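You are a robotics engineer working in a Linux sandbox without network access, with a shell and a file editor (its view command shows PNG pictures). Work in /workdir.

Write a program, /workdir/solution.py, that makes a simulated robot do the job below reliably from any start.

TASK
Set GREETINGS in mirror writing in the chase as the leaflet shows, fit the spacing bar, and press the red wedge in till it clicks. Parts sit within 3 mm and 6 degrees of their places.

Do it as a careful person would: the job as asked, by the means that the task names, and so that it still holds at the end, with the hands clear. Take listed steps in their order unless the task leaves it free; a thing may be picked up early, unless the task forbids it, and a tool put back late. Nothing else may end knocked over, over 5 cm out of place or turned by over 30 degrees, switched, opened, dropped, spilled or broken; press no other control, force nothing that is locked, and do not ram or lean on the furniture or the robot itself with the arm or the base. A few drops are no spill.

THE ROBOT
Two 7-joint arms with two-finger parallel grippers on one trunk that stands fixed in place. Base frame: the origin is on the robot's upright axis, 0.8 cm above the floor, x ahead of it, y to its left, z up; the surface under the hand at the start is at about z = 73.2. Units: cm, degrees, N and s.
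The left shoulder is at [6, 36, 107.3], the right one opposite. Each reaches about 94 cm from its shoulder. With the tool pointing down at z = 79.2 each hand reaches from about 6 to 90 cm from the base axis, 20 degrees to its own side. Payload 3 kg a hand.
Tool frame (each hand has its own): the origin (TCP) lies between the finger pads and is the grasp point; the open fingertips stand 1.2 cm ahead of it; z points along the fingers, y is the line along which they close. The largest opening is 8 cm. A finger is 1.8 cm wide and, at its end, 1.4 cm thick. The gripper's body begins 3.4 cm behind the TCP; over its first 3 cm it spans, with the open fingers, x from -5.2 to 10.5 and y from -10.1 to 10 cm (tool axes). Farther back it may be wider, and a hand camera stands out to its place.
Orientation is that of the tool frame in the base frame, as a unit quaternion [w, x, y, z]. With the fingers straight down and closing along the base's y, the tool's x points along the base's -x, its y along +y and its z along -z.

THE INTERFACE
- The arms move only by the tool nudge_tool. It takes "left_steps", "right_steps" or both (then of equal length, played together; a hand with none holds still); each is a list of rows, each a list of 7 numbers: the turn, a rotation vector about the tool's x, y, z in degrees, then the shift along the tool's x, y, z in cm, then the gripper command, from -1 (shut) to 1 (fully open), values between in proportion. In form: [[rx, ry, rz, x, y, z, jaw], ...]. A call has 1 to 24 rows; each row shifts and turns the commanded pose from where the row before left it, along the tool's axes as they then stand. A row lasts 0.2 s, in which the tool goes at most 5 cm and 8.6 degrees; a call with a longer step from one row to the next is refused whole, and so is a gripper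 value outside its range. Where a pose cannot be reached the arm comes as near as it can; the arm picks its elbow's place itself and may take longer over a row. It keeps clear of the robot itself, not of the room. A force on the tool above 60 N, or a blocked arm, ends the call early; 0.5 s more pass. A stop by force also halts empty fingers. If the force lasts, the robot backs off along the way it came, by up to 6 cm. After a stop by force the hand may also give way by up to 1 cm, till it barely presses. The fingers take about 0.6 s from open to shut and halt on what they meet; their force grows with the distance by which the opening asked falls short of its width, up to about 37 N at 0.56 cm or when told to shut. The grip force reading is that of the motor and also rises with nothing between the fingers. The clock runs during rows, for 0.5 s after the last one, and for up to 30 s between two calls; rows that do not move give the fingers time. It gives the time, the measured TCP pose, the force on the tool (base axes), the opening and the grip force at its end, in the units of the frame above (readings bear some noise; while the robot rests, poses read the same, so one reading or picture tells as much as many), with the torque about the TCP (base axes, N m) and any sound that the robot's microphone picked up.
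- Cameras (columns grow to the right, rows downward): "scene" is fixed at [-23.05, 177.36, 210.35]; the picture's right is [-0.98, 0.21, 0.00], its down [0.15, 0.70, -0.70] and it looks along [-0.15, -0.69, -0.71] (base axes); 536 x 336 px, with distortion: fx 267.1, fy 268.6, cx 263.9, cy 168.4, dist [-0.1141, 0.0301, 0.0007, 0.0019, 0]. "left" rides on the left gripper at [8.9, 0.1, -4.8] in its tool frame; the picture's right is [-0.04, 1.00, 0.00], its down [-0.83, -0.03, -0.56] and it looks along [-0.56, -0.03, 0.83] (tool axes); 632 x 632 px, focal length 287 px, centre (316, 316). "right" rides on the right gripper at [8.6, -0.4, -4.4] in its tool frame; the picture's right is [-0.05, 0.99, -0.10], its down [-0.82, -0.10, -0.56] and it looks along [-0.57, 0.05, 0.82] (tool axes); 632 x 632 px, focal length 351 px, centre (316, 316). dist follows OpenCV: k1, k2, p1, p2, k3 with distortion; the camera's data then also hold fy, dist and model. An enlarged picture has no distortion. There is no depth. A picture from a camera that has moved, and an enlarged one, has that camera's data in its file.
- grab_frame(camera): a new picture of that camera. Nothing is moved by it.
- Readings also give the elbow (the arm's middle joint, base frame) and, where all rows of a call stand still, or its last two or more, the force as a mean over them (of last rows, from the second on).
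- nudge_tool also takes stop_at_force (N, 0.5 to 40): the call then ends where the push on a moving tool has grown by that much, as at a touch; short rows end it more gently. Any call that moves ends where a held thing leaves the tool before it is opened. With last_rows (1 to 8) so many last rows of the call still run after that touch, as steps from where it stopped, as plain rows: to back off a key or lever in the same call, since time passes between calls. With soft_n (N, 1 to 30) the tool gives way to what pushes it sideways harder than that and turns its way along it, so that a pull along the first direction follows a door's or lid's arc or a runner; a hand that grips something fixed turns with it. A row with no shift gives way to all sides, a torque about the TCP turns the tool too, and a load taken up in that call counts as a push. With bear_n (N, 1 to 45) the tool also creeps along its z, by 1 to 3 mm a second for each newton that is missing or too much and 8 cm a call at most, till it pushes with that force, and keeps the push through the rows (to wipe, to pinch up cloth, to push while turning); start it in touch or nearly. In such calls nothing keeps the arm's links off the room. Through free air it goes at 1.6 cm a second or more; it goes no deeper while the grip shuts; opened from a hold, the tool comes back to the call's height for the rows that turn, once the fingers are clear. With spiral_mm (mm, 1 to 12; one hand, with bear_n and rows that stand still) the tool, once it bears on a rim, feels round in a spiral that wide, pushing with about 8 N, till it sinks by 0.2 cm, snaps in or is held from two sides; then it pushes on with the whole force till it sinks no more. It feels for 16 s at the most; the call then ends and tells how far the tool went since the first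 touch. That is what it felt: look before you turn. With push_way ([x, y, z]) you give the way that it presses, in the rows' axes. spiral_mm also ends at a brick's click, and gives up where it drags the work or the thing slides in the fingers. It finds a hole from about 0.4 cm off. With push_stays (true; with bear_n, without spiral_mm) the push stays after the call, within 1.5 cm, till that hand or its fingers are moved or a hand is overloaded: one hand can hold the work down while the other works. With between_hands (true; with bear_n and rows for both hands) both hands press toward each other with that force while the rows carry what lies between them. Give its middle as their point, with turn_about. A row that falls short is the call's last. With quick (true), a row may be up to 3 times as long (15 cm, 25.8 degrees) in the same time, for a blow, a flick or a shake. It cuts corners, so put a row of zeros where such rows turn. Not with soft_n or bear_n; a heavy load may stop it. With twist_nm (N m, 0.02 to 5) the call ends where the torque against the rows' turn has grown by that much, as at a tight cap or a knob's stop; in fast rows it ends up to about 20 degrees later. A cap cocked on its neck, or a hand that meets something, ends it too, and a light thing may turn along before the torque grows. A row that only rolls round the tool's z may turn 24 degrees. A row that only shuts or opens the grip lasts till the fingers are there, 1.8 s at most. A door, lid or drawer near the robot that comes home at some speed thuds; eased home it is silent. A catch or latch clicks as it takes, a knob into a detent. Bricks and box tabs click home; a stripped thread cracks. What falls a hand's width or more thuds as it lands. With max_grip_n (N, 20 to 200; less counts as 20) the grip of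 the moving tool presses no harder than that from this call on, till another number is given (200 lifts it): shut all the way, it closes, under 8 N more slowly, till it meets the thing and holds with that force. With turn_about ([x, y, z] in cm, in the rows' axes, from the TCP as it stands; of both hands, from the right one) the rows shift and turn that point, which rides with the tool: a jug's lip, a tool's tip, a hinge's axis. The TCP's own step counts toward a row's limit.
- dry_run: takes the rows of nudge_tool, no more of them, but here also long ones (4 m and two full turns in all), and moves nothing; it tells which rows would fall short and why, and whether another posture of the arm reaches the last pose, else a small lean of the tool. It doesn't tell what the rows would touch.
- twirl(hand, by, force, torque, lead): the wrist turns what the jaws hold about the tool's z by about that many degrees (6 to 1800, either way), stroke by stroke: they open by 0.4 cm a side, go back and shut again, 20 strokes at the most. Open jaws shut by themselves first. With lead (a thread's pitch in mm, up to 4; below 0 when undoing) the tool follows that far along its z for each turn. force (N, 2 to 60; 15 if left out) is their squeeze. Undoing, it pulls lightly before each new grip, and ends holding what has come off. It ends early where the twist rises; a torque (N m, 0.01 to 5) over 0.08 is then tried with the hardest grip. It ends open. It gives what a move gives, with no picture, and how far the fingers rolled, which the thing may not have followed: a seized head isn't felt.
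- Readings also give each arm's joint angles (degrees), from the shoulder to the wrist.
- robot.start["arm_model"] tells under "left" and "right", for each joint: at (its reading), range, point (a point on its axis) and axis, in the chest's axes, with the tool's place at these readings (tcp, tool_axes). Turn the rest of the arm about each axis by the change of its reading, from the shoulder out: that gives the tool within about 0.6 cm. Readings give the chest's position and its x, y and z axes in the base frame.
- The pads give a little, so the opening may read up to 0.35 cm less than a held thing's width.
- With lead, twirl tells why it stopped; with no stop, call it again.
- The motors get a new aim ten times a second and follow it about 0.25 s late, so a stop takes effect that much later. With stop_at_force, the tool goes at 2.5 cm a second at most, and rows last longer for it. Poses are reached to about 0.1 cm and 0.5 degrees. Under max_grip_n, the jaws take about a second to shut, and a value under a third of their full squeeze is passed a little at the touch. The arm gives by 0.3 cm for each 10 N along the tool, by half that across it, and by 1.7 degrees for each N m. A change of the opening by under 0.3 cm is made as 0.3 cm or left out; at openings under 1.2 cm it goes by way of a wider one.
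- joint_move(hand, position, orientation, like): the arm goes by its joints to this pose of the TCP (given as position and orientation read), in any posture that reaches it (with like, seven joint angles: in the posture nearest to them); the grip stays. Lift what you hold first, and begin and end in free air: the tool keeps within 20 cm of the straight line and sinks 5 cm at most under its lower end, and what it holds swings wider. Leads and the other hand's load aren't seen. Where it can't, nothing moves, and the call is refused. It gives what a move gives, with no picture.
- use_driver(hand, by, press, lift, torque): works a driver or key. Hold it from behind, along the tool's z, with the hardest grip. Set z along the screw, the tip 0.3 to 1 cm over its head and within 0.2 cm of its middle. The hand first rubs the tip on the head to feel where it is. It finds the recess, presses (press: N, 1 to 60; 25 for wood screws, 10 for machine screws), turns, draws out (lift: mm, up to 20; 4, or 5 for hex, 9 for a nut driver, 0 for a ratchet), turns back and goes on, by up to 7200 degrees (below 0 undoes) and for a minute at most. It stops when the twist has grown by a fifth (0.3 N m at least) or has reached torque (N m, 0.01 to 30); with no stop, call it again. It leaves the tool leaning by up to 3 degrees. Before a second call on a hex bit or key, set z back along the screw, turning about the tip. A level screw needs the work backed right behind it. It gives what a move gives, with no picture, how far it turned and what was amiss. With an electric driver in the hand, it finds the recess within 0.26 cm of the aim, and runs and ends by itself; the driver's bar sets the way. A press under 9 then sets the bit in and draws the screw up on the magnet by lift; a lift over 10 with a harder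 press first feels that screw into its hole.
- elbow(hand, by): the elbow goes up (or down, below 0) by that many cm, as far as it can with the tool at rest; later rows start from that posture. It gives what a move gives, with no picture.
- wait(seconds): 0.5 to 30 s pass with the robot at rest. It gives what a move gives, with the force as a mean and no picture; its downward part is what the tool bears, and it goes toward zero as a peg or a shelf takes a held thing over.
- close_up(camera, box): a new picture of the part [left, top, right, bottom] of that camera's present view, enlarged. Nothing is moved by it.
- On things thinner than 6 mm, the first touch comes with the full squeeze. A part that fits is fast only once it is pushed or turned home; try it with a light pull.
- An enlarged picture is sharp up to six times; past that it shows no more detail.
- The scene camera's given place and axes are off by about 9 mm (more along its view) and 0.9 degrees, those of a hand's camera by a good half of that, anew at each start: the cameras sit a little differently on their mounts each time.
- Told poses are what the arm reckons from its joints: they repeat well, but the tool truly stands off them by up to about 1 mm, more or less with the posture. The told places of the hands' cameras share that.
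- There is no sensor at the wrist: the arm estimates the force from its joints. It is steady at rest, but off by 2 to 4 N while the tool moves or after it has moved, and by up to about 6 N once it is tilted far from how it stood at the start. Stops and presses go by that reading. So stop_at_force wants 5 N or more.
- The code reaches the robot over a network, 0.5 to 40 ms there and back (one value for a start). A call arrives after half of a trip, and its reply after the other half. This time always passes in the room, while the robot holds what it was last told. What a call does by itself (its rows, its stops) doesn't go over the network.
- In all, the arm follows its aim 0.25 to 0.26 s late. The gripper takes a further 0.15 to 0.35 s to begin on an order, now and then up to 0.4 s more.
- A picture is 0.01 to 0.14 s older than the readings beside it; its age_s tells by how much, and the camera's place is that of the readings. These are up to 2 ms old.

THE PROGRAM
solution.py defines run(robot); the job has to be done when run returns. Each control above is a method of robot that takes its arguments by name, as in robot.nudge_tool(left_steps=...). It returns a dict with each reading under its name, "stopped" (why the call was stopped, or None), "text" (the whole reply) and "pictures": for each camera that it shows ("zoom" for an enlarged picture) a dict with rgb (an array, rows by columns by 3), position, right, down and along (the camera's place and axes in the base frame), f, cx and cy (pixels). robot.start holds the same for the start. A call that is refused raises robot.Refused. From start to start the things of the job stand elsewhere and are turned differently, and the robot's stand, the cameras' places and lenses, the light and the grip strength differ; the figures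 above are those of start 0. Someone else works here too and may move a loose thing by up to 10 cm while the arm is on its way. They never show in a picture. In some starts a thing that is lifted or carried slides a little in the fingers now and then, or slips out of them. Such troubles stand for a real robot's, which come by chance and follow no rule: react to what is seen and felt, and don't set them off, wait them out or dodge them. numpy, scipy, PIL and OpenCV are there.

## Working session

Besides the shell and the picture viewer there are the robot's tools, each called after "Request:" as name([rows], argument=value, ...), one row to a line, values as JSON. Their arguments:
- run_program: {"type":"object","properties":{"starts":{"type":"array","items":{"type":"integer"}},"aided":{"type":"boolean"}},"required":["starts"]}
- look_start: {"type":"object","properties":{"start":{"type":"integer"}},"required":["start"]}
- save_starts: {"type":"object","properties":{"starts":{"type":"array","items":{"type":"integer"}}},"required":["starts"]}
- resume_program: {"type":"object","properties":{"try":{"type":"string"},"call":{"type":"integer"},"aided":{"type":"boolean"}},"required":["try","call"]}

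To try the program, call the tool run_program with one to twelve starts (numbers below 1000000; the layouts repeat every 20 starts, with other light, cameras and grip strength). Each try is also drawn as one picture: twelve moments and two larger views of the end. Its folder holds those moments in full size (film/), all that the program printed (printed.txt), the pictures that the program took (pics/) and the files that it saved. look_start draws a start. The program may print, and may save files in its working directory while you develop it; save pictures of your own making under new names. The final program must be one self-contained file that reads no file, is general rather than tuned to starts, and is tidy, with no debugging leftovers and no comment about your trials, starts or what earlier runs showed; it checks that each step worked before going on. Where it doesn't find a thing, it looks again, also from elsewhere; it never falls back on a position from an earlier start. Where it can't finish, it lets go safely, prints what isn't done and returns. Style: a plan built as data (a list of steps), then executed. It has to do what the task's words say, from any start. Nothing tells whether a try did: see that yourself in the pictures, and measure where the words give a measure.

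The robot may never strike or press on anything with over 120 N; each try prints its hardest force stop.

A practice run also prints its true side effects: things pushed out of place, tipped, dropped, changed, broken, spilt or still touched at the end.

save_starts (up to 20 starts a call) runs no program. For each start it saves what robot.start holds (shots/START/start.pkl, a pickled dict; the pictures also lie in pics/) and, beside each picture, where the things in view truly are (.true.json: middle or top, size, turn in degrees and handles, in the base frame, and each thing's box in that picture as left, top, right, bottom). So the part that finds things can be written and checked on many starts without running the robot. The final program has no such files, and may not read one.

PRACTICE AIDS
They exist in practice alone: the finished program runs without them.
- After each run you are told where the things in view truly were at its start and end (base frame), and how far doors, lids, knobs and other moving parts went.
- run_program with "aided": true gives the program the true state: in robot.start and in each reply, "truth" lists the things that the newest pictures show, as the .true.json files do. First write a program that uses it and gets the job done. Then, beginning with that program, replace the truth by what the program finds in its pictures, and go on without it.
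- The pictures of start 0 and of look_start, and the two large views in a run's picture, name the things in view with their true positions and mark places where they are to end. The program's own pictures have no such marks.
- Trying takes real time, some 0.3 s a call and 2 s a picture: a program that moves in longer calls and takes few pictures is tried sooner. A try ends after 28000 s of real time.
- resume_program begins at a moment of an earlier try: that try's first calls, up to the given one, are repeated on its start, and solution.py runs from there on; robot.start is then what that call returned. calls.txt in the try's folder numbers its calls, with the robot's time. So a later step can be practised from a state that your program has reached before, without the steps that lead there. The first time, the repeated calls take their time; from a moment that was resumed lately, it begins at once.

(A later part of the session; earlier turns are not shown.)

```bash
cd /workdir && cat src/2_*.py
```

```text
# ---------------------------------------------------------------- vision

class View:
    """A picture with its camera's pose and the boxes that block its sight."""

    def __init__(self, picture, mount, blockers=()):
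        axes = np.stack([picture["right"], picture["down"], picture["along"]], 1)
        self.told = frame(axes, picture["position"])
        self.pose = self.told @ mount
        self.focal = picture["f"]
        self.centre = np.array([picture["cx"], picture["cy"]]) - 0.5
        self.image = np.asarray(picture["rgb"], np.float32) + 6
        self.blockers = list(blockers)

    @property
    def eye(self):
        return self.pose[:3, 3]

    def pixels(self, points):
        local = apply(inverse(self.pose), points)
        return self.centre + self.focal * local[..., :2] / np.maximum(local[..., 2:], 1e-3)

    def pixel_size(self, point):
        return abs(apply(inverse(self.pose), point)[2]) / self.focal

    def colours(self, points):
        """The colours at a two-dimensional array of points."""
        at = np.clip(self.pixels(points), -1, 1e4).astype(np.float32)
        return cv2.remap(self.image, at, None, cv2.INTER_LINEAR, borderMode=cv2.BORDER_REPLICATE)

    def tones(self, points, mix):
        return np.log(self.colours(points)) @ mix

    def sees(self, points, blockers=()):
        at = self.pixels(points)
        seen = ((at > 2) & (at < np.array(self.image.shape[1::-1]) - 3)).all(-1)
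        for box in (*self.blockers, *blockers):
            seen &= ~box.hides(self.eye, points)
        return seen


@dataclass
class Sighting:
    """A part fitted to some views: the outline points in view, how well each lies on an edge, its plane of sight."""
    part: Part
    views: list
    index: np.ndarray
    hits: np.ndarray
    planes: np.ndarray

    @property
    def view(self):
        return self.views[0]

    @property
    def match(self):
        return self.hits.mean() if len(self.hits) else 0.0

    @property
    def sure(self):
        return self.match > (0.76 if self.part.kind in LETTERS and not self.part.solid else 0.6)

    @property
    def visible(self):
        """The share of the outline that is in view, of all that the part itself does not hide."""
        return len(self.hits) / sum(np.sum(~self.part.core.hides(view.eye, self.part.outline)) for view in self.views)

    @property
    def contrast(self):
        """How far the hue within the outline differs from that outside it; for the bar, from that of the chase."""
        part, view = replace(self.part, solid=False), self.view
        tone = -WARM_HUE if part.kind == "bar" else part.shape.tone
        outward = part.shape.normals @ part.pose[:3, :3].T * (0.13 if part.kind in LETTERS else 0.4)
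        at = np.stack([part.outline - outward, part.outline + outward])
        seen = view.sees(at).all(0) & ~part.core.hides(view.eye, part.outline)
        steps = np.diff(view.tones(at, tone - tone.mean()), axis=0)[0]
        return np.percentile(steps[seen], 60) if seen.any() else 0.0

    @property
    def merit(self):
        """Length of outline found, less a penalty for what should show and does not."""
        return (self.match - 0.6) * len(self.hits) * self.part.shape.spacing

    def at_scale(self, scale):
        """The part of known size that would look the same."""
        way = (self.part.place - self.view.eye) * (scale / self.part.scale - 1)
        return Part(self.part.kind, shift(*way) @ self.part.pose, scale)


def slopes_across(view, points, across, along, reach, blur, logarithmic):
    """Offsets along short lines across the outline, and how fast the colours change there."""
    half = int(2 * reach / blur) + 5
    offsets = np.arange(-half, half + 1) * blur / 2
    lines = points[:, None] + offsets[:, None] * across[:, None]
    colours = np.mean([view.colours(lines + share * along[:, None]) for share in (-0.33, 0, 0.33)], 0)
    colours = np.log(colours) if logarithmic else colours
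    return offsets[4:-4], 5 * ndimage.gaussian_filter1d(colours, 2, axis=1, order=1, mode="nearest")[:, 4:-4]


def best_peaks(offsets, response, spread):
    """Each line's strongest peak near its middle: where it lies and how high it is, or zeros."""
    before, middle, after = response[:, :-2], response[:, 1:-1], response[:, 2:]
    heights = np.where((middle > before) & (middle >= after), np.maximum(middle, 0), 0)
    places = offsets[1:-1] + np.diff(offsets)[0] * (after - before) / np.maximum(4 * middle - 2 * (before + after), 1e-6)
    best = np.arange(len(response)), (heights * np.exp(-0.5 * (offsets[1:-1] / spread) ** 2)).argmax(1)
    return places[best] * (heights[best] > 0), heights[best]


def nearest_edges(view, part, reach, blockers):
    """For each visible outline point: its index, the way across the line of sight, and the edge's offset and step."""
    shape = part.shape
    index = np.flatnonzero(view.sees(part.outline, [*blockers, part.core]))
    if len(index) < 8:
        return None
    points = part.outline[index]
    outward = shape.normals[index] @ part.pose[:3, :3].T
    along = shape.tangents[index] @ part.pose[:3, :3].T * shape.spacing
    across = unit(np.cross(along, points - view.eye))
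    across *= np.sign((across * outward).sum(1))[:, None]
    pixel = view.pixel_size(points.mean(0))
    offsets, slopes = slopes_across(view, points, across, along, reach, max(0.8 * pixel, reach / 7), True)
    response = np.linalg.norm(slopes, axis=-1)
    if shape.tone is not None:
        crease = (part.kind == "wedge") & (((view.eye - points) * outward).sum(1) > 0) & (shape.points[index, 2] == 0)
        response[~crease] = slopes[~crease] @ shape.tone
    offset, strength = best_peaks(offsets, response, reach)
    # Hue tells which edge is the right one, but it is blurred; plain brightness tells exactly where the edge lies.
    blur = max(0.6 * pixel, reach / 7)
    offsets, slopes = slopes_across(view, points + offset[:, None] * across, across, along, 2.5 * blur, blur, False)
    return index, across, offset + best_peaks(offsets, np.linalg.norm(slopes, axis=-1), 1.3 * blur)[0], strength


def fit(views, guess, reach, slide=1.0, lift=0.0, lean=0.0, grow=0.0, blockers=()):
    """Lays a part's outline on the pictures' edges; slide, lift, lean and grow tell how unsure the guess is."""
    part = replace(guess)
    fine = max(1.1 * views[0].pixel_size(part.place), 0.015 + 0.01 * len(views), part.shape.spacing / 8)
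    stiffness = 1 / np.maximum([slide, slide, lift, *np.radians([lean, lean, 10]), grow], 1e-6)
    total = np.zeros(7)
    for reach in (*np.geomspace(max(reach, 2 * fine), 2 * fine, 5), 2 * fine):
        edges = list(filter(None, (nearest_edges(view, part, reach, blockers) for view in views)))
        if not edges:
            return Sighting(part, views, np.zeros(0, int), np.zeros(0), np.zeros((0, 3)))
        index, across, offset, strength = map(np.concatenate, zip(*edges))
        points = part.outline[index]
        lever = points - part.place
        slopes = np.column_stack([across, np.cross(lever, across), (lever * across).sum(1)])
        clear = np.clip(strength / 0.04 - 0.5, 0, 1)
        change = np.zeros(7)
        for width in (1.0, 0.5, 0.35, 0.35):
            weight = clear / (1 + ((offset - slopes @ change) / (width * reach)) ** 2) ** 2 / (0.5 * reach) ** 2
            change = np.linalg.solve(slopes.T * weight @ slopes + np.diag(stiffness ** 2),
                                     slopes.T @ (weight * offset) - stiffness ** 2 * total)
        total += change
        part.pose = shift(*part.place + change[:3]) @ turn(*np.degrees(change[3:6])) @ shift(*-part.place) @ part.pose
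        part.scale *= 1 + change[6]
    hits = clear * np.exp(-0.5 * ((offset - slopes @ change) / fine) ** 2)
    rays = unit(points + offset[:, None] * across - views[0].eye)
    planes = unit(across - rays * (across * rays).sum(1, keepdims=True)) @ views[0].pose[:3, :3]
    return Sighting(part, views, index, hits, planes)


def best_of(sightings):
    return max(sightings, key=lambda sighting: sighting.match)


def fit_about(views, guess, spread, reach, **options):
    """The best level fit from a fan of starts across and along a part, since one edge can pass for another."""
    for axis in guess.upper_face[:3, np.argsort(guess.extent[:2])].T:
        best = best_of(fit(views, replace(guess, pose=guess.pose @ shift(*offset * axis)), reach, **options)
                       for offset in np.linspace(-spread, spread, 2 * round(spread / reach / 1.5) + 1))
        guess = best.part
    return best


def level_grid(centre, radius, cell):
    ticks = np.arange(-round(radius / cell), round(radius / cell)) * cell
    x, y = np.meshgrid(ticks, ticks, indexing="ij")
    return centre + np.stack([x, y, np.zeros_like(x)], -1)


def edge_field(view, grid, cell, kind):
    """The edges on a level grid as complex numbers; their angles are doubled where either side may be the part's."""
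    shape = SHAPES[kind]
    corners = [np.array([x, y, 0]) * cell / 4 for x in (-1, 1) for y in (-1, 1)]
    # A part of one colour covers its footprint at every height, which strips the flanks off its silhouette.
    tone = np.max([ndimage.gaussian_filter(np.mean([
        view.tones(grid + corner - depth * UP, BRIGHTNESS if shape.tone is None else shape.tone)
        for corner in corners], 0), 0.6) for depth in ((0, 0.7, 1.4) if kind == "wedge" else (0,))], 0)
    field = (ndimage.sobel(tone, 0) + 1j * ndimage.sobel(tone, 1)) / 8
    return (field * view.sees(grid) / np.hypot(abs(field), 0.06)) ** (2 if shape.tone is None else 1)


def candidates(views, kinds, centre, radius, scale, cell, least):
    """Upright parts of these kinds, with their tops level with centre, whose outlines roughly match the views."""
    grid = level_grid(centre, radius, cell)
    field = np.mean([edge_field(view, grid, cell, kinds[0]) for view in views], 0)
    extent = np.linalg.norm(SHAPES[kinds[0]].size[:2]) / 2 / cell
    side = fft.next_fast_len(len(grid) + int(extent))
    spectrum = fft.fft2(field.astype(np.complex64), (side, side))
    found = []
    for kind in kinds:
        shape = SHAPES[kind]
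        points, normals = (xyz[shape.points[:, 2] >= 0] @ [1, 1j, 0] for xyz in (shape.points, shape.normals))
        best, best_yaw = np.zeros((2, len(grid), len(grid)))
        for yaw in np.linspace(0, 360, int(4.5 * extent), endpoint=False):
            spin = np.exp(1j * np.radians(yaw))
            at = np.round(points * spin * scale / cell)
            stencil = np.zeros((side, side), np.complex64)
            np.add.at(stencil, (at.real.astype(int), at.imag.astype(int)),
                      (normals * spin) ** (2 if shape.tone is None else 1) / len(at))
            score = fft.ifft2(spectrum * fft.fft2(stencil).conj()).real[:len(grid), :len(grid)]
            best_yaw[score > best] = yaw
            best = np.maximum(best, score)
        for i, j in np.argwhere((best > least) & (best == ndimage.maximum_filter(best, 7))):
            found.append((best[i, j], Part(kind, shift(*grid[i, j]) @ turn(z=best_yaw[i, j]), scale)))
    return sorted(found, key=lambda entry: -entry[0])


def recognise(view, kinds, centre, radius, scale):
    """Sightings of the upright parts of these kinds around centre, sized as if their tops were level with it."""
    cell = 0.5 if "chase" in kinds else 0.125
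    rough = candidates([view], kinds, centre, radius, scale, cell, 0.36)[:300]
    guesses = [guess for score, guess in rough
               if not any(other > score + 0.16 and np.linalg.norm(rival.place - guess.place) < 1.5
                          for other, rival in rough)]
    guesses += [replace(guess, pose=guess.pose @ turn(z=180)) for guess in guesses if guess.kind in ("N", "S")]
    if "wedge" in kinds:
        guesses = [fit_about([view], guess, 0.6, 0.2).part for guess in guesses]
    sightings = [fit([view], guess, 2 * cell, lean=1.0, grow=0.1) for guess in guesses]
    kept = []
    for sighting in sorted(sightings, key=lambda each: -each.merit):
        if (sighting.sure and sighting.visible > 0.6 and abs(sighting.part.scale / scale - 1) < 0.2
                and sighting.contrast > 0.17
                and all(other.part.box.distance(sighting.part.outline - 0.8 * UP).min() > -0.2 for other in kept)):
            kept.append(sighting)
    return kept


def find_bar(views, centre, radius, scale):
    """The bar may be as brown as its tray, so it is told by its outline in several views and by its plain top."""
    top = np.stack(np.meshgrid(np.linspace(-10, 10, 60), np.linspace(-0.65, 0.65, 14), 0), -1)[:, :, 0] * scale
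    best, bar = 0.7, None
    for _, guess in candidates(views, ("bar",), centre, radius, scale, 0.2, 0.35)[:5]:
        sighting = fit_about(views, guess, 0.45, 0.2, lift=0.3)
        streaks = max(np.ptp(view.tones(apply(sighting.part.pose, top), BRIGHTNESS).mean(1)) for view in views)
        if sighting.visible > 0.8 and sighting.match - 0.15 * streaks > best:
            best, bar = sighting.match - 0.15 * streaks, sighting.part
    return bar


def thin_edges(view, centre):
    """The picture's edges as complex numbers with doubled angles, on a coarse grid, and that grid's scale."""
    zoom = view.pixel_size(centre) / 0.1
    small = (45 * np.log(cv2.resize(view.image, None, fx=zoom, fy=zoom, interpolation=cv2.INTER_AREA))).astype(np.uint8)
    field = ((cv2.Sobel(small, cv2.CV_32F, 1, 0) + 1j * cv2.Sobel(small, cv2.CV_32F, 0, 1)) ** 2).sum(-1)
    field *= (cv2.Canny(small, 8, 16, L2gradient=True) > 0) / (abs(field) + 200)
    return ndimage.gaussian_filter(field, 1.8), zoom


def rough_boxes(views, size, centre, radius):
    """Poses in which a box of this size roughly matches the views, however it lies; the best first."""
    shape = Shape(size, prism((*size[:2], size[2] / 2), (*size[:2], -size[2] / 2)), None, 1.0, 3)
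    turns = np.array([(turn(z=yaw) @ turn(x=roll) @ turn(y=pitch))[:3, :3] for yaw in range(0, 360, 15)
                      for roll in np.linspace(0, 90, 5) for pitch in np.arange(0, 180 if roll < 90 else 1, 22.5)])
    points, tangents = shape.points @ turns.swapaxes(1, 2), shape.tangents @ turns.swapaxes(1, 2)
    faces = np.sign(shape.points) * np.isclose(abs(shape.points), size / 2)
    cube = np.mgrid[-0.8:1:0.4, -0.8:1:0.4, -1.4:2.5:0.55].reshape(3, -1).T
    fields = [thin_edges(view, centre) for view in views]
    found = []
    for tile in level_grid(centre + [1, 1, 0], radius, 2).reshape(-1, 3):
        if not all(view.sees(tile) for view in views[:2]):
            continue
        score = 0
        for view, (field, zoom) in zip(views, fields):
            at = view.pixels(tile + points)
            along = (view.pixels(tile + points + 0.1 * tangents) - at) @ [1, 1j]
            shown = (faces * ((view.eye - tile) @ turns)[:, None] > 0).any(-1)
            stencil = -(abs(along) / along) ** 2 * shown / shown.sum(1, keepdims=True) * view.sees(tile)
            middles, offsets = (np.round(pixels * zoom).astype(int) @ [1, field.shape[1]]
                                for pixels in (view.pixels(tile + cube), at - view.pixels(tile)))
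            score += np.einsum("pom,om->po", field.take(middles[:, None, None] + offsets, mode="clip"),
                               stencil.astype(np.complex64)).real
        place, turned = np.unravel_index(score.argmax(), score.shape)
        found.append((score.max(), frame(turns[turned], tile + cube[place])))
    return [pose for _, pose in sorted(found, key=lambda entry: -entry[0])]


def inkiness(views, part, blockers):
    """From 1 where the letter's face looks inked to -1 where it looks like the wood of its block; 0 if it is hidden."""
    if part.kind not in LETTERS:
        return 0.0
    face = SHAPES[part.kind]
    ink = apply(part.pose, (face.points - 0.2 * face.normals) * part.scale)
    wood = part.box.skin(0.5)
    wood = wood[(part.place - wood) @ part.pose[:3, 2] > 1.5 * RELIEF]
    inks, woods = (np.concatenate([view.tones(points[None], WARMTH)[0][view.sees(points, [*blockers, part.core])]
                                   for view in views]) for points in (ink, wood))
    return np.clip((np.median(woods) - inks) / 0.15 - 1.5, -1, 1).mean() if len(inks) and len(woods) else 0.0


def find_fallen(views, lost, centre, radius, others):
    """A lost block on whichever face it lies, or wherever it leans, clear of the boxes of the others; or None."""
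    relief = RELIEF if lost.kind in LETTERS else 0.0
    to_face = shift(z=(lost.size[2] + relief) / 2)
    blockers = [box.grown(-0.1) for box in others if box.distance(centre) < radius + 3]
    poses = [pose for pose in rough_boxes(views, lost.size - relief * UP, centre, radius)
             if all(box.distance(pose[:3, 3]) > 0 for box in blockers)][:8]
    for reach in (0.45, 0.35, 0.2):
        guesses = [replace(lost, pose=pose @ frame(axes, 0 * UP) @ to_face, solid=True)
                   for pose in poses for axes in Rotation.create_group("O").as_matrix()]
        sightings = [fit(views, guess, reach, lift=1.0, lean=20, blockers=blockers) for guess in guesses]
        sightings.sort(key=lambda each: -min(1, each.visible + 0.3) * each.match
                       - 0.15 * inkiness(views, each.part, blockers))
        poses = [sighting.part.pose @ inverse(to_face) for sighting in sightings[:3]]
    return sightings[0].part if sightings[0].match > 0.7 else None


def adjust(tracks):
    """Solves for a camera's mounting error and for level parts, each given by its sightings from several poses."""
    parts = [replace(track[0].part, pose=levelled(track[0].part.pose)) for track in tracks]
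    middle = np.mean([part.place for part in parts], 0)
    # The shared unknowns: the mount's shift and turn, and the slight tilt of the arm's own reckoning.
    stiffness = np.concatenate([[0.1] * 3, [5.0] * 3, [20.0] * 2, [1e-3] * 5 * len(parts)])
    shared = np.zeros(8)
    for width in (5, 5, 1, 0.3, 0.1, 0.06, 0.06, 0.06):
        mount = shift(*shared[:3]) @ turn(*np.degrees(shared[3:6]))
        sag = shift(*middle) @ turn(*np.degrees(shared[6:])) @ shift(*-middle)
        slopes, misses = [], []
        for number, (part, track) in enumerate(zip(parts, tracks)):
            for sighting in track:
                camera = sag @ sighting.view.told @ mount
                index, seen_planes = sighting.index[sighting.hits > 0.5], sighting.planes[sighting.hits > 0.5]
                lever = part.shape.points[index] * part.scale @ part.pose[:3, :3].T
                local = apply(inverse(camera), part.place + lever)
                planes = seen_planes @ camera[:3, :3].T
                rows = np.zeros((len(local), len(stiffness)))
                rows[:, :8] = -np.column_stack([seen_planes, np.cross(local, seen_planes),
                                                np.cross(part.place + lever - middle, planes)[:, :2]])
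                rows[:, 8 + 5 * number:13 + 5 * number] = np.column_stack(
                    [planes, np.cross(lever, planes)[:, 2], (lever * planes).sum(1)])
                slopes.append(rows)
                misses.append((local * seen_planes).sum(1))
        slopes, misses = np.vstack(slopes), np.concatenate(misses)
        weight = 1 / (1 + (misses / width) ** 2) ** 2
        pull = stiffness ** 2 * np.pad(shared, (0, 5 * len(parts)))
        change = -np.linalg.solve(slopes.T * weight @ slopes + np.diag(stiffness ** 2),
                                  slopes.T @ (weight * misses) + pull)
        shared += change[:8]
        for part, own in zip(parts, change[8:].reshape(-1, 5)):
            part.pose = shift(*own[:3]) @ part.pose @ turn(z=np.degrees(own[3]))
            part.scale *= 1 + own[4]
    return mount, parts, np.median(abs(misses))


LEAFLET_WIDTH, LEAFLET_HEIGHT, LEAFLET_LEAN = 42.0, 29.7, 26.0
NOT_PAPER = np.array([0.7, -0.6, -0.7], np.float32)


def find_leaflet(views, chase, table):
    """The leaning leaflet behind the chase as a box, found by its paper's lower and side edges, or None."""
    foot = [(0, y, 0, 0, 0, -1) for y in np.linspace(-20, 20, 14)]
    sides = [(0, side * LEAFLET_WIDTH / 2, z, 0, side, 0) for side in (-1, 1) for z in (1, 2.5, 4, 6, 8)]
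    points, normals = (apply(turn(y=LEAFLET_LEAN), half) for half in np.hsplit(np.array(foot + sides), 2))
    x, y = np.meshgrid(np.arange(5, 40, 0.6), np.arange(-25, 25, 0.8))
    places = np.column_stack([chase.place[0] + x.ravel(), chase.place[1] + y.ravel(), np.full(x.size, table)])
    best, pose = 0.4, None
    for yaw in range(-36, 37, 2):
        at = places[:, None] + apply(turn(z=yaw), points)
        out = 0.7 * apply(turn(z=yaw), normals)
        votes, looks = 0, 0.3
        for view in views:
            seen = view.sees(at)
            votes += seen * np.clip((view.tones(at + out, NOT_PAPER) - view.tones(at - out, NOT_PAPER)) / 0.4, -1, 1)
            looks += seen
        score = (votes / looks).mean(1)
        if score.max() > best:
            best, pose = score.max(), shift(*places[score.argmax()]) @ turn(z=yaw) @ turn(y=LEAFLET_LEAN)
    if pose is None:
        return None
    return Box.spanning(pose, (-1.0, -LEAFLET_WIDTH / 2 - 1.5, -2), (20, LEAFLET_WIDTH / 2 + 1.5, LEAFLET_HEIGHT + 1))
```

```bash
cd /workdir && cat src/3_*.py src/4_*.py
```

```text
# ---------------------------------------------------------------- arms

DOWNWARD = turn(y=180)
FINGERTIP, PAD_MIDDLE, PAD_HALF, WIDEST = 1.22, 0.32, 0.9, 8.0


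class Trouble(Exception):
    """Something did not go as expected; the step looks again and has another go."""


def hand_pose(place, yaw, tilt=0.0):
    """Fingers down with the camera toward the robot at yaw 0; a tilt about the closing line raises the camera."""
    return shift(*place) @ turn(z=yaw) @ turn(y=tilt) @ DOWNWARD


def finger_boxes(tool, opening):
    inner = opening / 2
    return [Box.spanning(tool, (-wide, side * (inner + near), top), (wide, side * (inner + far), bottom))
            for side in (-1, 1) for wide, near, far, top, bottom in
            ((PAD_HALF, 0, 1.45, -0.6, FINGERTIP), (1.0, 0.6, 2.0, -1.4, -0.6), (1.1, 0.8, 2.6, -3.4, -1.4))]


PALM = Box.spanning(np.eye(4), (-2.5, -10.2, -11), (2.5, 10.2, -3.4))
FINGER_SKIN = np.vstack([box.skin(0.4) for box in finger_boxes(np.eye(4), 1e-3)])


class Arm:
    """One arm with its gripper and its hand camera."""

    def __init__(self, robot, side):
        self.robot, self.side = robot, side
        self.sign = 1 if side == "left" else -1
        self.reading = robot.start
        self.aim = self.pose
        self.trim = np.eye(4)
        self.opening = self.width
        self.heard_click = False
        self.load = None
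        self.parked = False
        self.mount = np.eye(4)
        self.lens = View(robot.start["pictures"][side], self.mount)
        self.camera = inverse(self.pose) @ self.lens.told
        eye = self.camera[:3, 3]
        body = [PALM, Box.spanning(np.eye(4), eye + [-1.8, -2.4, -4.5], eye + [2.2, 2.4, 0.9]),
                Box.spanning(np.eye(4), (-5.3, -2, -10), (0, 2, -4.5)),
                Box.spanning(np.eye(4), (-6.5, -6.5, -26), (6.5, 6.5, -11))]
        self.body_skin = np.vstack([box.skin(spacing) for box, spacing in zip(body, (2, 1, 1.5, 5))])
        model = robot.start["arm_model"][side]
        shoulder, elbow, wrist, flange = (np.array(model["point"][k]) for k in (0, 3, 4, 6))
        self.shoulder = np.array(robot.start["chest position"]) + shoulder @ np.array(robot.start["chest axes"])
        self.upper_arm, self.forearm = np.linalg.norm(elbow - shoulder), np.linalg.norm(wrist - elbow)
        self.hand_length = abs((model["tcp"] - wrist) @ model["axis"][6])
        self.wrist_offset = np.linalg.norm(np.cross(flange - wrist, model["axis"][6]))
        self.roll_range = np.sort(self.sign * np.array(model["range"][6]))

    @property
    def pose(self):
        w, x, y, z = self.reading[f"{self.side}_orientation"]
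        return frame(Rotation.from_quat([x, y, z, w]).as_matrix(), self.reading[f"{self.side}_position"])

    @property
    def width(self):
        return self.reading[f"{self.side}_gripper_width"]

    @property
    def force(self):
        return np.array(self.reading[f"{self.side}_ft_force"])

    @property
    def held(self):
        """The load, which is recorded in the tool's frame, in the base frame."""
        return replace(self.load, pose=self.pose @ self.load.pose)

    def holding(self, pose):
        """The tool's pose that puts the load at this pose."""
        return pose @ inverse(self.load.pose)

    def skin(self, opening):
        """Points all over the hand, in the tool's frame."""
        fingers = FINGER_SKIN + np.sign(FINGER_SKIN[:, 1:2]) * [0, opening / 2, 0]
        return np.vstack([fingers, self.body_skin])

    def posture(self, tool):
        """With the elbow up: the reach to spare, the wrist's bend, and its roll."""
        axis = tool[:3, 2]
        flange = tool[:3, 3] - self.hand_length * axis - self.shoulder
        forearm = unit(flange)
        for _ in range(3):
            outward = unit(forearm - axis * (forearm @ axis))
            wrist = flange - self.wrist_offset * outward
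            span = np.linalg.norm(wrist)
            cosine = (span ** 2 + self.forearm ** 2 - self.upper_arm ** 2) / (2 * span * self.forearm)
            slope = np.arcsin(wrist[2] / span) - np.arccos(min(cosine, 1)) - np.radians(12)
            forearm = np.append(unit(wrist[:2]) * np.cos(slope), np.sin(slope))
        bend = np.degrees(np.arccos(forearm @ axis)) * (1 if outward @ unit(flange) > -0.2 else -1)
        roll = np.degrees(np.arctan2(-outward @ tool[:3, 1], -outward @ tool[:3, 0]))
        return self.upper_arm + self.forearm - span, bend, wrapped(roll, self.roll_range.mean())

    def strain(self, tool):
        """Zero for an easy pose, growing toward the arm's limits, infinite beyond them."""
        spare, bend, roll = self.posture(tool)
        roll_left = min(roll - self.roll_range[0], self.roll_range[1] - roll)
        if spare < 0.35 or bend < 10 or roll_left < 7:
            return np.inf
        return max(0, 1 - spare / 2) + max(0, 1 - bend / 22) + max(0, 1 - roll_left / 30)

    def heading(self, tool):
        """The hand's yaw, counted the way round that the wrist can turn."""
        x, y, _ = tool[:3, 3] - self.shoulder
        yaw = np.degrees(np.arctan2(-tool[0, 1], tool[1, 1]))
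        return wrapped(yaw, np.degrees(np.arctan2(y, x)) + self.posture(tool)[2])

    def between(self, waypoints, pace):
        """Poses one row apart along straight lines through the waypoints."""
        poses = []
        for start, end in zip(waypoints, waypoints[1:]):
            spin = self.heading(end) - self.heading(start)
            if apart(start, end)[1] < 15:
                spin = wrapped(spin)
            lean = rotation_of(inverse(turn(z=spin) @ start) @ end)
            way = end[:3, 3] - start[:3, 3]
            count = int(max(np.linalg.norm(way) / pace, (abs(spin) + np.linalg.norm(lean)) / 8.2)) + 1
            for share in np.arange(1, count + 1) / count:
                axes = (turn(z=share * spin) @ start @ turn(*share * lean))[:3, :3]
                poses.append(frame(axes, start[:3, 3] + share * way))
        return poses

    def rows(self, poses):
        steps = [inverse(before) @ after for before, after in zip([self.aim, *poses], poses)]
        return [[float(value) for value in (*rotation_of(step), *step[:3, 3], 2 * self.opening / WIDEST - 1)]
                for step in steps]

    def reaches(self, waypoints):
        """Whether the robot itself finds this path in reach."""
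        poses = []
        for leg in zip([self.aim, *waypoints], waypoints):
            poses += self.between(leg, 100)[::-12][::-1]
        try:
            reply = self.robot.dry_run(**{f"{self.side}_steps": self.rows(poses)})
        except self.robot.Refused:
            return False
        return "would fall short" not in reply["text"]

    def move(self, *waypoints, pace=4.5, dwell=0, **options):
        """Goes through the waypoints and tells why the robot stopped on the way, if it did."""
        self.parked = False
        poses = self.between([self.aim, *waypoints], pace)
        poses += [waypoints[-1] if waypoints else self.aim] * dwell
        for first in range(0, len(poses), 24):
            batch = poses[first:first + 24]
            self.reading = self.robot.nudge_tool(**{f"{self.side}_steps": self.rows(batch)}, **options)
            self.aim = batch[-1]
            self.heard_click |= bool(re.search(r"heard:.*(click|snap)", self.reading["text"]))
            if self.reading["stopped"]:
                self.aim, self.trim = self.pose, np.eye(4)
                if "left the tool" in self.reading["stopped"] and self.load:
                    raise Trouble(f"the {self.load.kind} slipped out of the fingers")
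                return self.reading["stopped"]
        return None

    def go(self, *waypoints, **options):
        """A move through free air, which has to arrive."""
        stopped = self.move(*waypoints, **options)
        if stopped:
            raise Trouble(f"the {self.side} hand was stopped: {stopped}")
        if self.astray():
            self.move(dwell=3)
        if self.astray():
            self.aim = self.pose
            if self.move(waypoints[-1], dwell=1, stop_at_force=10) or self.astray():
                self.aim = self.pose
                raise Trouble(f"the {self.side} hand fell short of its pose")

    def astray(self):
        distance, angle = apart(self.aim, self.pose)
        return distance > 0.25 or angle > 1.2

    def settle(self, target):
        """Trims away the small error that the joints' friction leaves, and keeps that trim for the next short moves."""
        for _ in range(2):
            distance, angle = apart(target, self.pose)
            if distance < 0.04 and angle < 0.3:
                return
            if self.move(target @ inverse(self.pose) @ self.aim):
                raise Trouble(f"the {self.side} hand was stopped: {self.reading['stopped']}")
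            self.aim, self.trim = target, inverse(target) @ self.aim @ self.trim

    def drop_trim(self):
        self.aim, self.trim = self.aim @ self.trim, np.eye(4)

    def set_jaws(self, opening):
        self.opening = min(opening, WIDEST)
        self.move(dwell=4)

    def blockers(self):
        boxes = [*finger_boxes(self.pose, self.width), Box(self.pose @ PALM.pose, PALM.half)]
        return [box.grown(0.06) for box in boxes]

    def snap(self):
        picture = self.robot.grab_frame(camera=self.side)["pictures"][self.side]
        return View(picture, self.mount, self.blockers())

    def zoom(self, points):
        """An enlarged picture that takes in these points, as far as they are in view."""
        self.lens.pose = self.pose @ self.camera @ self.mount
        limit = np.array(self.lens.image.shape[1::-1])
        at = np.clip(self.lens.pixels(points), 0, limit)
        side = int(np.clip(np.ptp(at, axis=0).max(), limit.min() / 6, limit.min()))
        left, top = np.clip((at.min(0) + at.max(0) - side) / 2, 0, limit - side).astype(int).tolist()
        if side > 0.85 * limit.min():
            return self.snap()
        reply = self.robot.close_up(camera=self.side, box=[left, top, left + side, top + side])
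        return View(reply["pictures"]["zoom"], self.mount, self.blockers())


# ---------------------------------------------------------------- what lies where, and getting about

NOMINAL_TABLE = 73.7
CRUISE = 3.8


def ring(centre, radius):
    angles = np.radians(np.arange(0, 360, 30))
    return centre + radius * np.column_stack([np.cos(angles), np.sin(angles), 0 * angles])


class Bench:
    """Keeps track of the things on the table, and moves the hands among them."""

    def __init__(self, robot):
        self.arms = [Arm(robot, "right"), Arm(robot, "left")]
        self.table = NOMINAL_TABLE
        self.scale = 1.0
        self.chase = None
        self.leaflet = None
        self.loose = []
        self.seated = {}
        self.on_trays = []
        self.lost = []
        self.overviews = []

    def in_chase(self):
        """The seated parts, which are recorded in the chase's frame, in the base frame."""
        return [replace(part, pose=self.chase.pose @ part.pose) for part in self.seated.values()]

    def chase_boxes(self):
        """The chase's floor and its four walls."""
        (x, y, z), pose = self.chase.size * [0.5, 0.5, -1], self.chase.pose
        length, width, depth = self.scale * np.array([POCKET_LENGTH, POCKET_WIDTH, POCKET_DEPTH])
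        return [Box.spanning(pose, (-x, -y, -depth), (x, y, z)),
                *(Box.spanning(pose, (side * length / 2, -y, 0), (side * x, y, z)) for side in (-1, 1)),
                *(Box.spanning(pose, (-x, side * width / 2, 0), (x, side * y, z)) for side in (-1, 1))]

    def strays(self):
        """The loose parts that lie in or on the chase."""
        return [part for part in self.loose if self.chase.box.distance([*part.middle[:2], self.table + 1]) < 0.5]

    def obstacles(self, but=()):
        boxes = [part.box for part in (*self.loose, *self.in_chase()) if part not in but]
        return boxes + (self.chase_boxes() if self.chase else []) + [*filter(None, [self.leaflet])]

    def clearance(self, points, obstacles, ground=np.inf):
        """How near the points come to the ground, a tray's floor unless it is lower, or to an obstacle; up to 1 cm."""
        least = min(1.0, points[:, 2].min() - min(ground, self.table + TRAY_FLOOR))
        low = points[points[:, 2] < self.table + 7]
        for box in obstacles:
            near = points if box is self.leaflet else low
            least = box.distance(near).min(initial=least)
        return least

    def route(self, arm, start, goal, opening, load=None):
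        """Waypoints from start to goal, over the parts and clear of the leaflet, or None."""
        skin = arm.skin(opening)
        if load:
            skin = np.vstack([skin, load.box.skin(1.5)])
        level = max([self.table + CRUISE, *(part.middle[2] + part.height / 2 + 0.6 for part in self.loose)])
        leave, arrive = (raised(pose, max(0, level - apply(pose, skin)[:, 2].min())) for pose in (start, goal))
        for back in (0, 6, 12, 20):
            detour = [shift(x=-np.clip(pose[0, 3] - 45, 0, back)) @ pose for pose in (leave, arrive)] if back else []
            waypoints = [leave, *detour, arrive]
            if self.leaflet is None:
                return [*waypoints, goal]
            gaps = [self.leaflet.distance(apply(pose, skin)).min() for pose in [leave, *arm.between(waypoints, 3)]]
            if min(gaps) > min(gaps[0], gaps[-1], 1.5) - 0.2:
                return [*waypoints, goal]
        return None

    def make_way(self, arm):
        for other in self.arms:
            if other is not arm:
                self.park(other)

    def travel(self, arm, goal, opening=None):
        self.make_way(arm)
        self.cross(arm, goal, opening)

    def cross(self, arm, goal, opening=None):
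        arm.drop_trim()
        waypoints = self.route(arm, arm.aim, goal, max(arm.width, opening or 0), arm.load)
        if waypoints is None:
            raise Trouble("the leaflet is in the way")
        if opening is not None:
            if apart(arm.aim, waypoints[0])[0] > 0.1:
                arm.go(waypoints[0], pace=2)
            arm.opening = opening
        arm.go(*waypoints, pace=2.5 if arm.load else 4.5, dwell=1)

    def park(self, arm):
        if not arm.parked:
            self.cross(arm, hand_pose((44, 44 * arm.sign, self.table + 24), -20 * arm.sign))
            arm.parked = True

    def viewpoint(self, arm, target, distance, swing=0, tilt=10):
        """A free pose from which the camera sees the target as steeply as can be, with its rank, or None."""
        x, y, _ = target - arm.shoulder
        yaw = np.degrees(np.arctan2(y, x)) + swing
        obstacles = self.obstacles()
        options = itertools.product((0, 8, 16, 24, 32), (22, 30), (1.0, 0.6, 0.3))
        for rank, (lower, ahead, share) in enumerate(sorted(options, key=lambda o: o[0] + o[1] - 30 * o[2])):
            sight = np.array([-np.sin(np.radians(ahead)), 0, np.cos(np.radians(ahead))])
            pose = (hand_pose(target, yaw - swing * (1 - share), tilt - lower)
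                    @ shift(*-(arm.camera[:3, 3] + distance * sight)))
            if arm.strain(pose) < 0.6 and self.clearance(apply(pose, arm.skin(WIDEST)) - 3 * UP, obstacles) >= 1:
                return rank, pose
        return None

    def face(self, target, distance):
        """Brings the better placed hand's camera over the target and returns that arm, or None."""
        options = [(found[0], np.linalg.norm(target - arm.shoulder), arm, found[1])
                   for arm in self.arms if (found := self.viewpoint(arm, target, distance))]
        if not options:
            return None
        *_, arm, pose = min(options, key=lambda option: option[:2])
        self.travel(arm, pose, WIDEST)
        return arm

    def look_about(self, arm, centre, radius):
        """Views of a place from where the hand is and, at a slant, from all round it."""
        views = [arm.zoom(ring(centre, radius))]
        for swing in (-80, 20, 130):
            found = self.viewpoint(arm, centre, 23, -arm.sign * swing, -12)
            if found:
                self.travel(arm, found[1])
                views.append(arm.zoom(ring(centre, radius)))
        return views

    def top_height(self, kind):
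        return self.table + SHAPES[kind].size[2] * self.scale + (0 if kind == "chase" else TRAY_FLOOR)

    def spot(self, view, kinds, centre, radius):
        return recognise(view, kinds, np.array([*centre[:2], self.top_height(kinds[0])]), radius, self.scale)

    def sized(self, sighting):
        """The set's parts share the chase's scale, so from close by their apparent size tells their height."""
        part = sighting.part
        if part.kind in SPARES:
            return part
        if np.linalg.norm(part.place - sighting.view.eye) < 20:
            return sighting.at_scale(self.scale)
        return replace(part, scale=self.scale)

    def scan(self, arm, centre, radius):
        """Looks around centre and brings the record of the loose parts there up to date."""
        view = arm.zoom(ring(centre, radius))
        seen = [self.sized(sighting) for kinds in (LETTERS, ("wedge",))
                for sighting in self.spot(view, kinds, centre, radius + 1)]
        fresh = []
        for old in self.loose:
            if (old.solid or old.kind == "bar") and np.linalg.norm(old.place - centre) < 3:
                boxes = [box.grown(-0.1) for box in self.obstacles(but=[old])]
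                sighting = fit_about([view], old, 0.45, 0.15, blockers=boxes)
                if sighting.sure:
                    old.pose = sighting.part.pose
                    fresh.append(old)
        taken = [part.box for part in self.in_chase() + fresh] + [*filter(None, [self.leaflet])]
        for part in seen:
            if any(box.distance(part.place - 0.5 * UP) < 0 for box in taken):
                continue
            known = next((old for old in self.loose if old.kind == part.kind and old not in fresh
                          and np.linalg.norm(old.place - part.place) < 1.5), part)
            if part.kind in REVERSIBLE and apart(known.pose, part.pose)[1] > 90:
                part.pose = part.pose @ turn(z=180)
            known.pose, known.scale, known.solid = levelled(part.pose), part.scale, False
            fresh.append(known)
        unseen = [old for old in self.loose if old not in fresh
                  and all(part.box.distance(old.middle) > 0 for part in fresh)
                  and np.linalg.norm(old.place - centre) > 1
                  and (np.linalg.norm((old.outline - centre)[:, :2], axis=1).max() > radius or old.kind == "bar"
                       or old.solid or not view.sees(old.outline).all())]
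        self.lost += [old for old in self.loose if old not in fresh + unseen]
        self.loose = fresh + unseen
        return fresh

    def scan_for_bar(self, arm, centre):
        views, start = [arm.snap()], arm.aim
        for aside in (-8, 8):
            if arm.strain(shift(-7, aside) @ start) < 1:
                self.travel(arm, shift(-7, aside) @ start)
                views.append(arm.snap())
        bar = find_bar(views, np.array([*centre[:2], self.top_height("bar") - TRAY_FLOOR / 2]), 22, self.scale)
        if bar and len(views) > 1:
            self.loose.append(bar)

    def lose(self, part):
        """Notes a part that may now lie anyhow near where it was."""
        self.loose = [other for other in self.loose if other is not part]
        self.lost.append(replace(part, solid=True))

    def look_for(self, lost):
        """Looks round where a part was lost: for it upright and, if it may have fallen, lying in any other way."""
        centre, known = np.array([*lost.place[:2], self.table + 2]), list(self.loose)
        arm = self.face(centre, 27 if lost.kind == "bar" else 21)
        if not arm:
            return
        self.scan(arm, centre, 13)
        if lost.kind == "bar":
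            self.scan_for_bar(arm, centre)
        elif lost.solid or lost.kind in self.missing(KINDS + SPARES):
            doubtful = [part for part in self.loose if part.kind == lost.kind and part not in known]
            part = find_fallen(self.look_about(arm, centre, 12), lost, centre, 10, self.obstacles(but=doubtful))
            if part:
                self.loose = [other for other in self.loose if other not in doubtful] + [part]

    def missing(self, wanted):
        kinds = [part.kind for part in (*self.loose, *self.seated.values())]
        return {kind for kind in wanted if kinds.count(kind) < wanted.count(kind)}

    def sweep(self):
        """Places to look at all over the table, nearest the chase's ends first."""
        offsets = sorted(itertools.product((0, 12, -18), (-28, 30, 0, 16, -14, 46, -42), (0,)),
                         key=lambda offset: abs(offset[0]) + abs(abs(offset[1]) - 29))
        return [(self.chase.place + offset, 17) for offset in offsets]

    def search(self, wanted):
        """Looks where these kinds of part were lost, and then all over the table, until it has found them."""
        for lost in self.lost[::-1]:
            if lost.kind in self.missing(wanted):
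                self.look_for(lost)
        letters = [part.place for part in self.loose if part.kind in LETTERS]
        likely = [(np.median(letters, 0), 17)] if letters and self.missing(wanted) & set(LETTERS) else []
        for centre, radius in likely + self.sweep():
            missing = self.missing(wanted)
            arm = missing and self.face(centre, 27 if "bar" in missing else 1.6 * radius)
            if arm and missing != {"bar"}:
                self.scan(arm, centre, radius)
            if arm and "bar" in missing and sum(np.linalg.norm(part.place - centre) < 14 for part in self.loose) < 5:
                self.scan_for_bar(arm, centre)
        self.lost = [lost for lost in self.lost if lost.kind in self.missing(KINDS + SPARES)]
        if self.missing(wanted):
            raise Trouble(f"not to be found: {', '.join(sorted(self.missing(wanted)))}")

    def survey(self):
        """Finds the chase and the leaflet from high above."""
        views, sightings = [], []
        for x, y, tilt in ((52, 20, -12), (48, 32, 0), (60, 16, -5)):
            for arm in self.arms:
                self.cross(arm, hand_pose((x, y * arm.sign, self.table + 28), 0, tilt), WIDEST)
            for arm in self.arms:
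                views.append(arm.snap())
                sightings += self.spot(views[-1], ("chase",), (70, y * arm.sign), 42)
            if sightings:
                self.chase = max(sightings, key=lambda sighting: sighting.merit).part
                self.leaflet = find_leaflet(views, self.chase, self.table)
            if self.leaflet:
                break
        if not self.chase:
            raise Trouble("the chase is nowhere to be seen")
        self.overviews = views

    def calibrate(self, arm, kinds, centre, radius):
        """Works out how the hand's camera really sits from views all round some parts, and returns those parts."""
        tracks = []
        for swing, tilt, distance in ((-55, 15, 21), (0, -12, 27), (0, 25, 19), (55, 0, 25), (100, 20, 21)):
            found = self.viewpoint(arm, centre, distance, -arm.sign * swing, tilt)
            if not found:
                continue
            self.travel(arm, found[1], WIDEST)
            for sighting in self.spot(arm.zoom(ring(centre, radius)), kinds, centre, radius + 2):
                part = sighting.part
                track = next((track for track in tracks if track[0].part.kind == part.kind
                              and np.less(apart(track[0].part.pose, part.pose), (2.5, 5)).all()), None)
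                if track:
                    track.append(sighting)
                else:
                    tracks.append([sighting])
        tracks = [track for track in tracks if len(track) >= 4]
        if not tracks:
            raise Trouble(f"too few views to calibrate the {arm.side} camera")
        mount, parts, miss = adjust(tracks)
        if miss > 0.03:
            raise Trouble(f"the {arm.side} camera's views disagree")
        arm.mount = mount
        return parts

    def nearest_first(self, place):
        return sorted(self.arms, key=lambda arm: np.linalg.norm(place - arm.shoulder))

    def calibrate_cameras(self):
        """One camera is calibrated on the letters, the other on the chase, which gives the table's height too."""
        for centre, radius in self.sweep():
            arm = self.face(centre, 1.6 * radius)
            letters = self.spot(arm.zoom(ring(centre, radius)), LETTERS, centre, radius) if arm else []
            if len(letters) >= 4:
                break
        else:
            raise Trouble("the letters are nowhere to be seen")
        middle = np.median([letter.part.place for letter in letters], 0)
        near, far = self.nearest_first(middle)
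        self.loose = self.calibrate(near, LETTERS, middle, 11)
        self.relocate_chase()
        self.chase = self.calibrate(far, ("chase",), self.chase.place, 16)[0]
        self.scale = self.chase.scale
        self.table = self.chase.place[2] - self.chase.size[2]
        for view, arm in zip(self.overviews, itertools.cycle(self.arms)):
            view.pose = view.told @ arm.mount
        self.leaflet = find_leaflet(self.overviews, self.chase, self.table) or self.leaflet

    def relocate_chase(self):
        """Finds the chase again, wherever it may have been pushed."""
        for offset, distance in (((0, 0, 0), 30), ((-8, 10, 0), 36), ((-8, -10, 0), 36)):
            arm = self.face(self.chase.place + offset, distance)
            found = arm and self.spot(arm.snap(), ("chase",), self.chase.place, 32)
            if found:
                self.chase.pose = levelled(found[0].part.pose)
                return
        raise Trouble("the chase is no longer to be seen")
```

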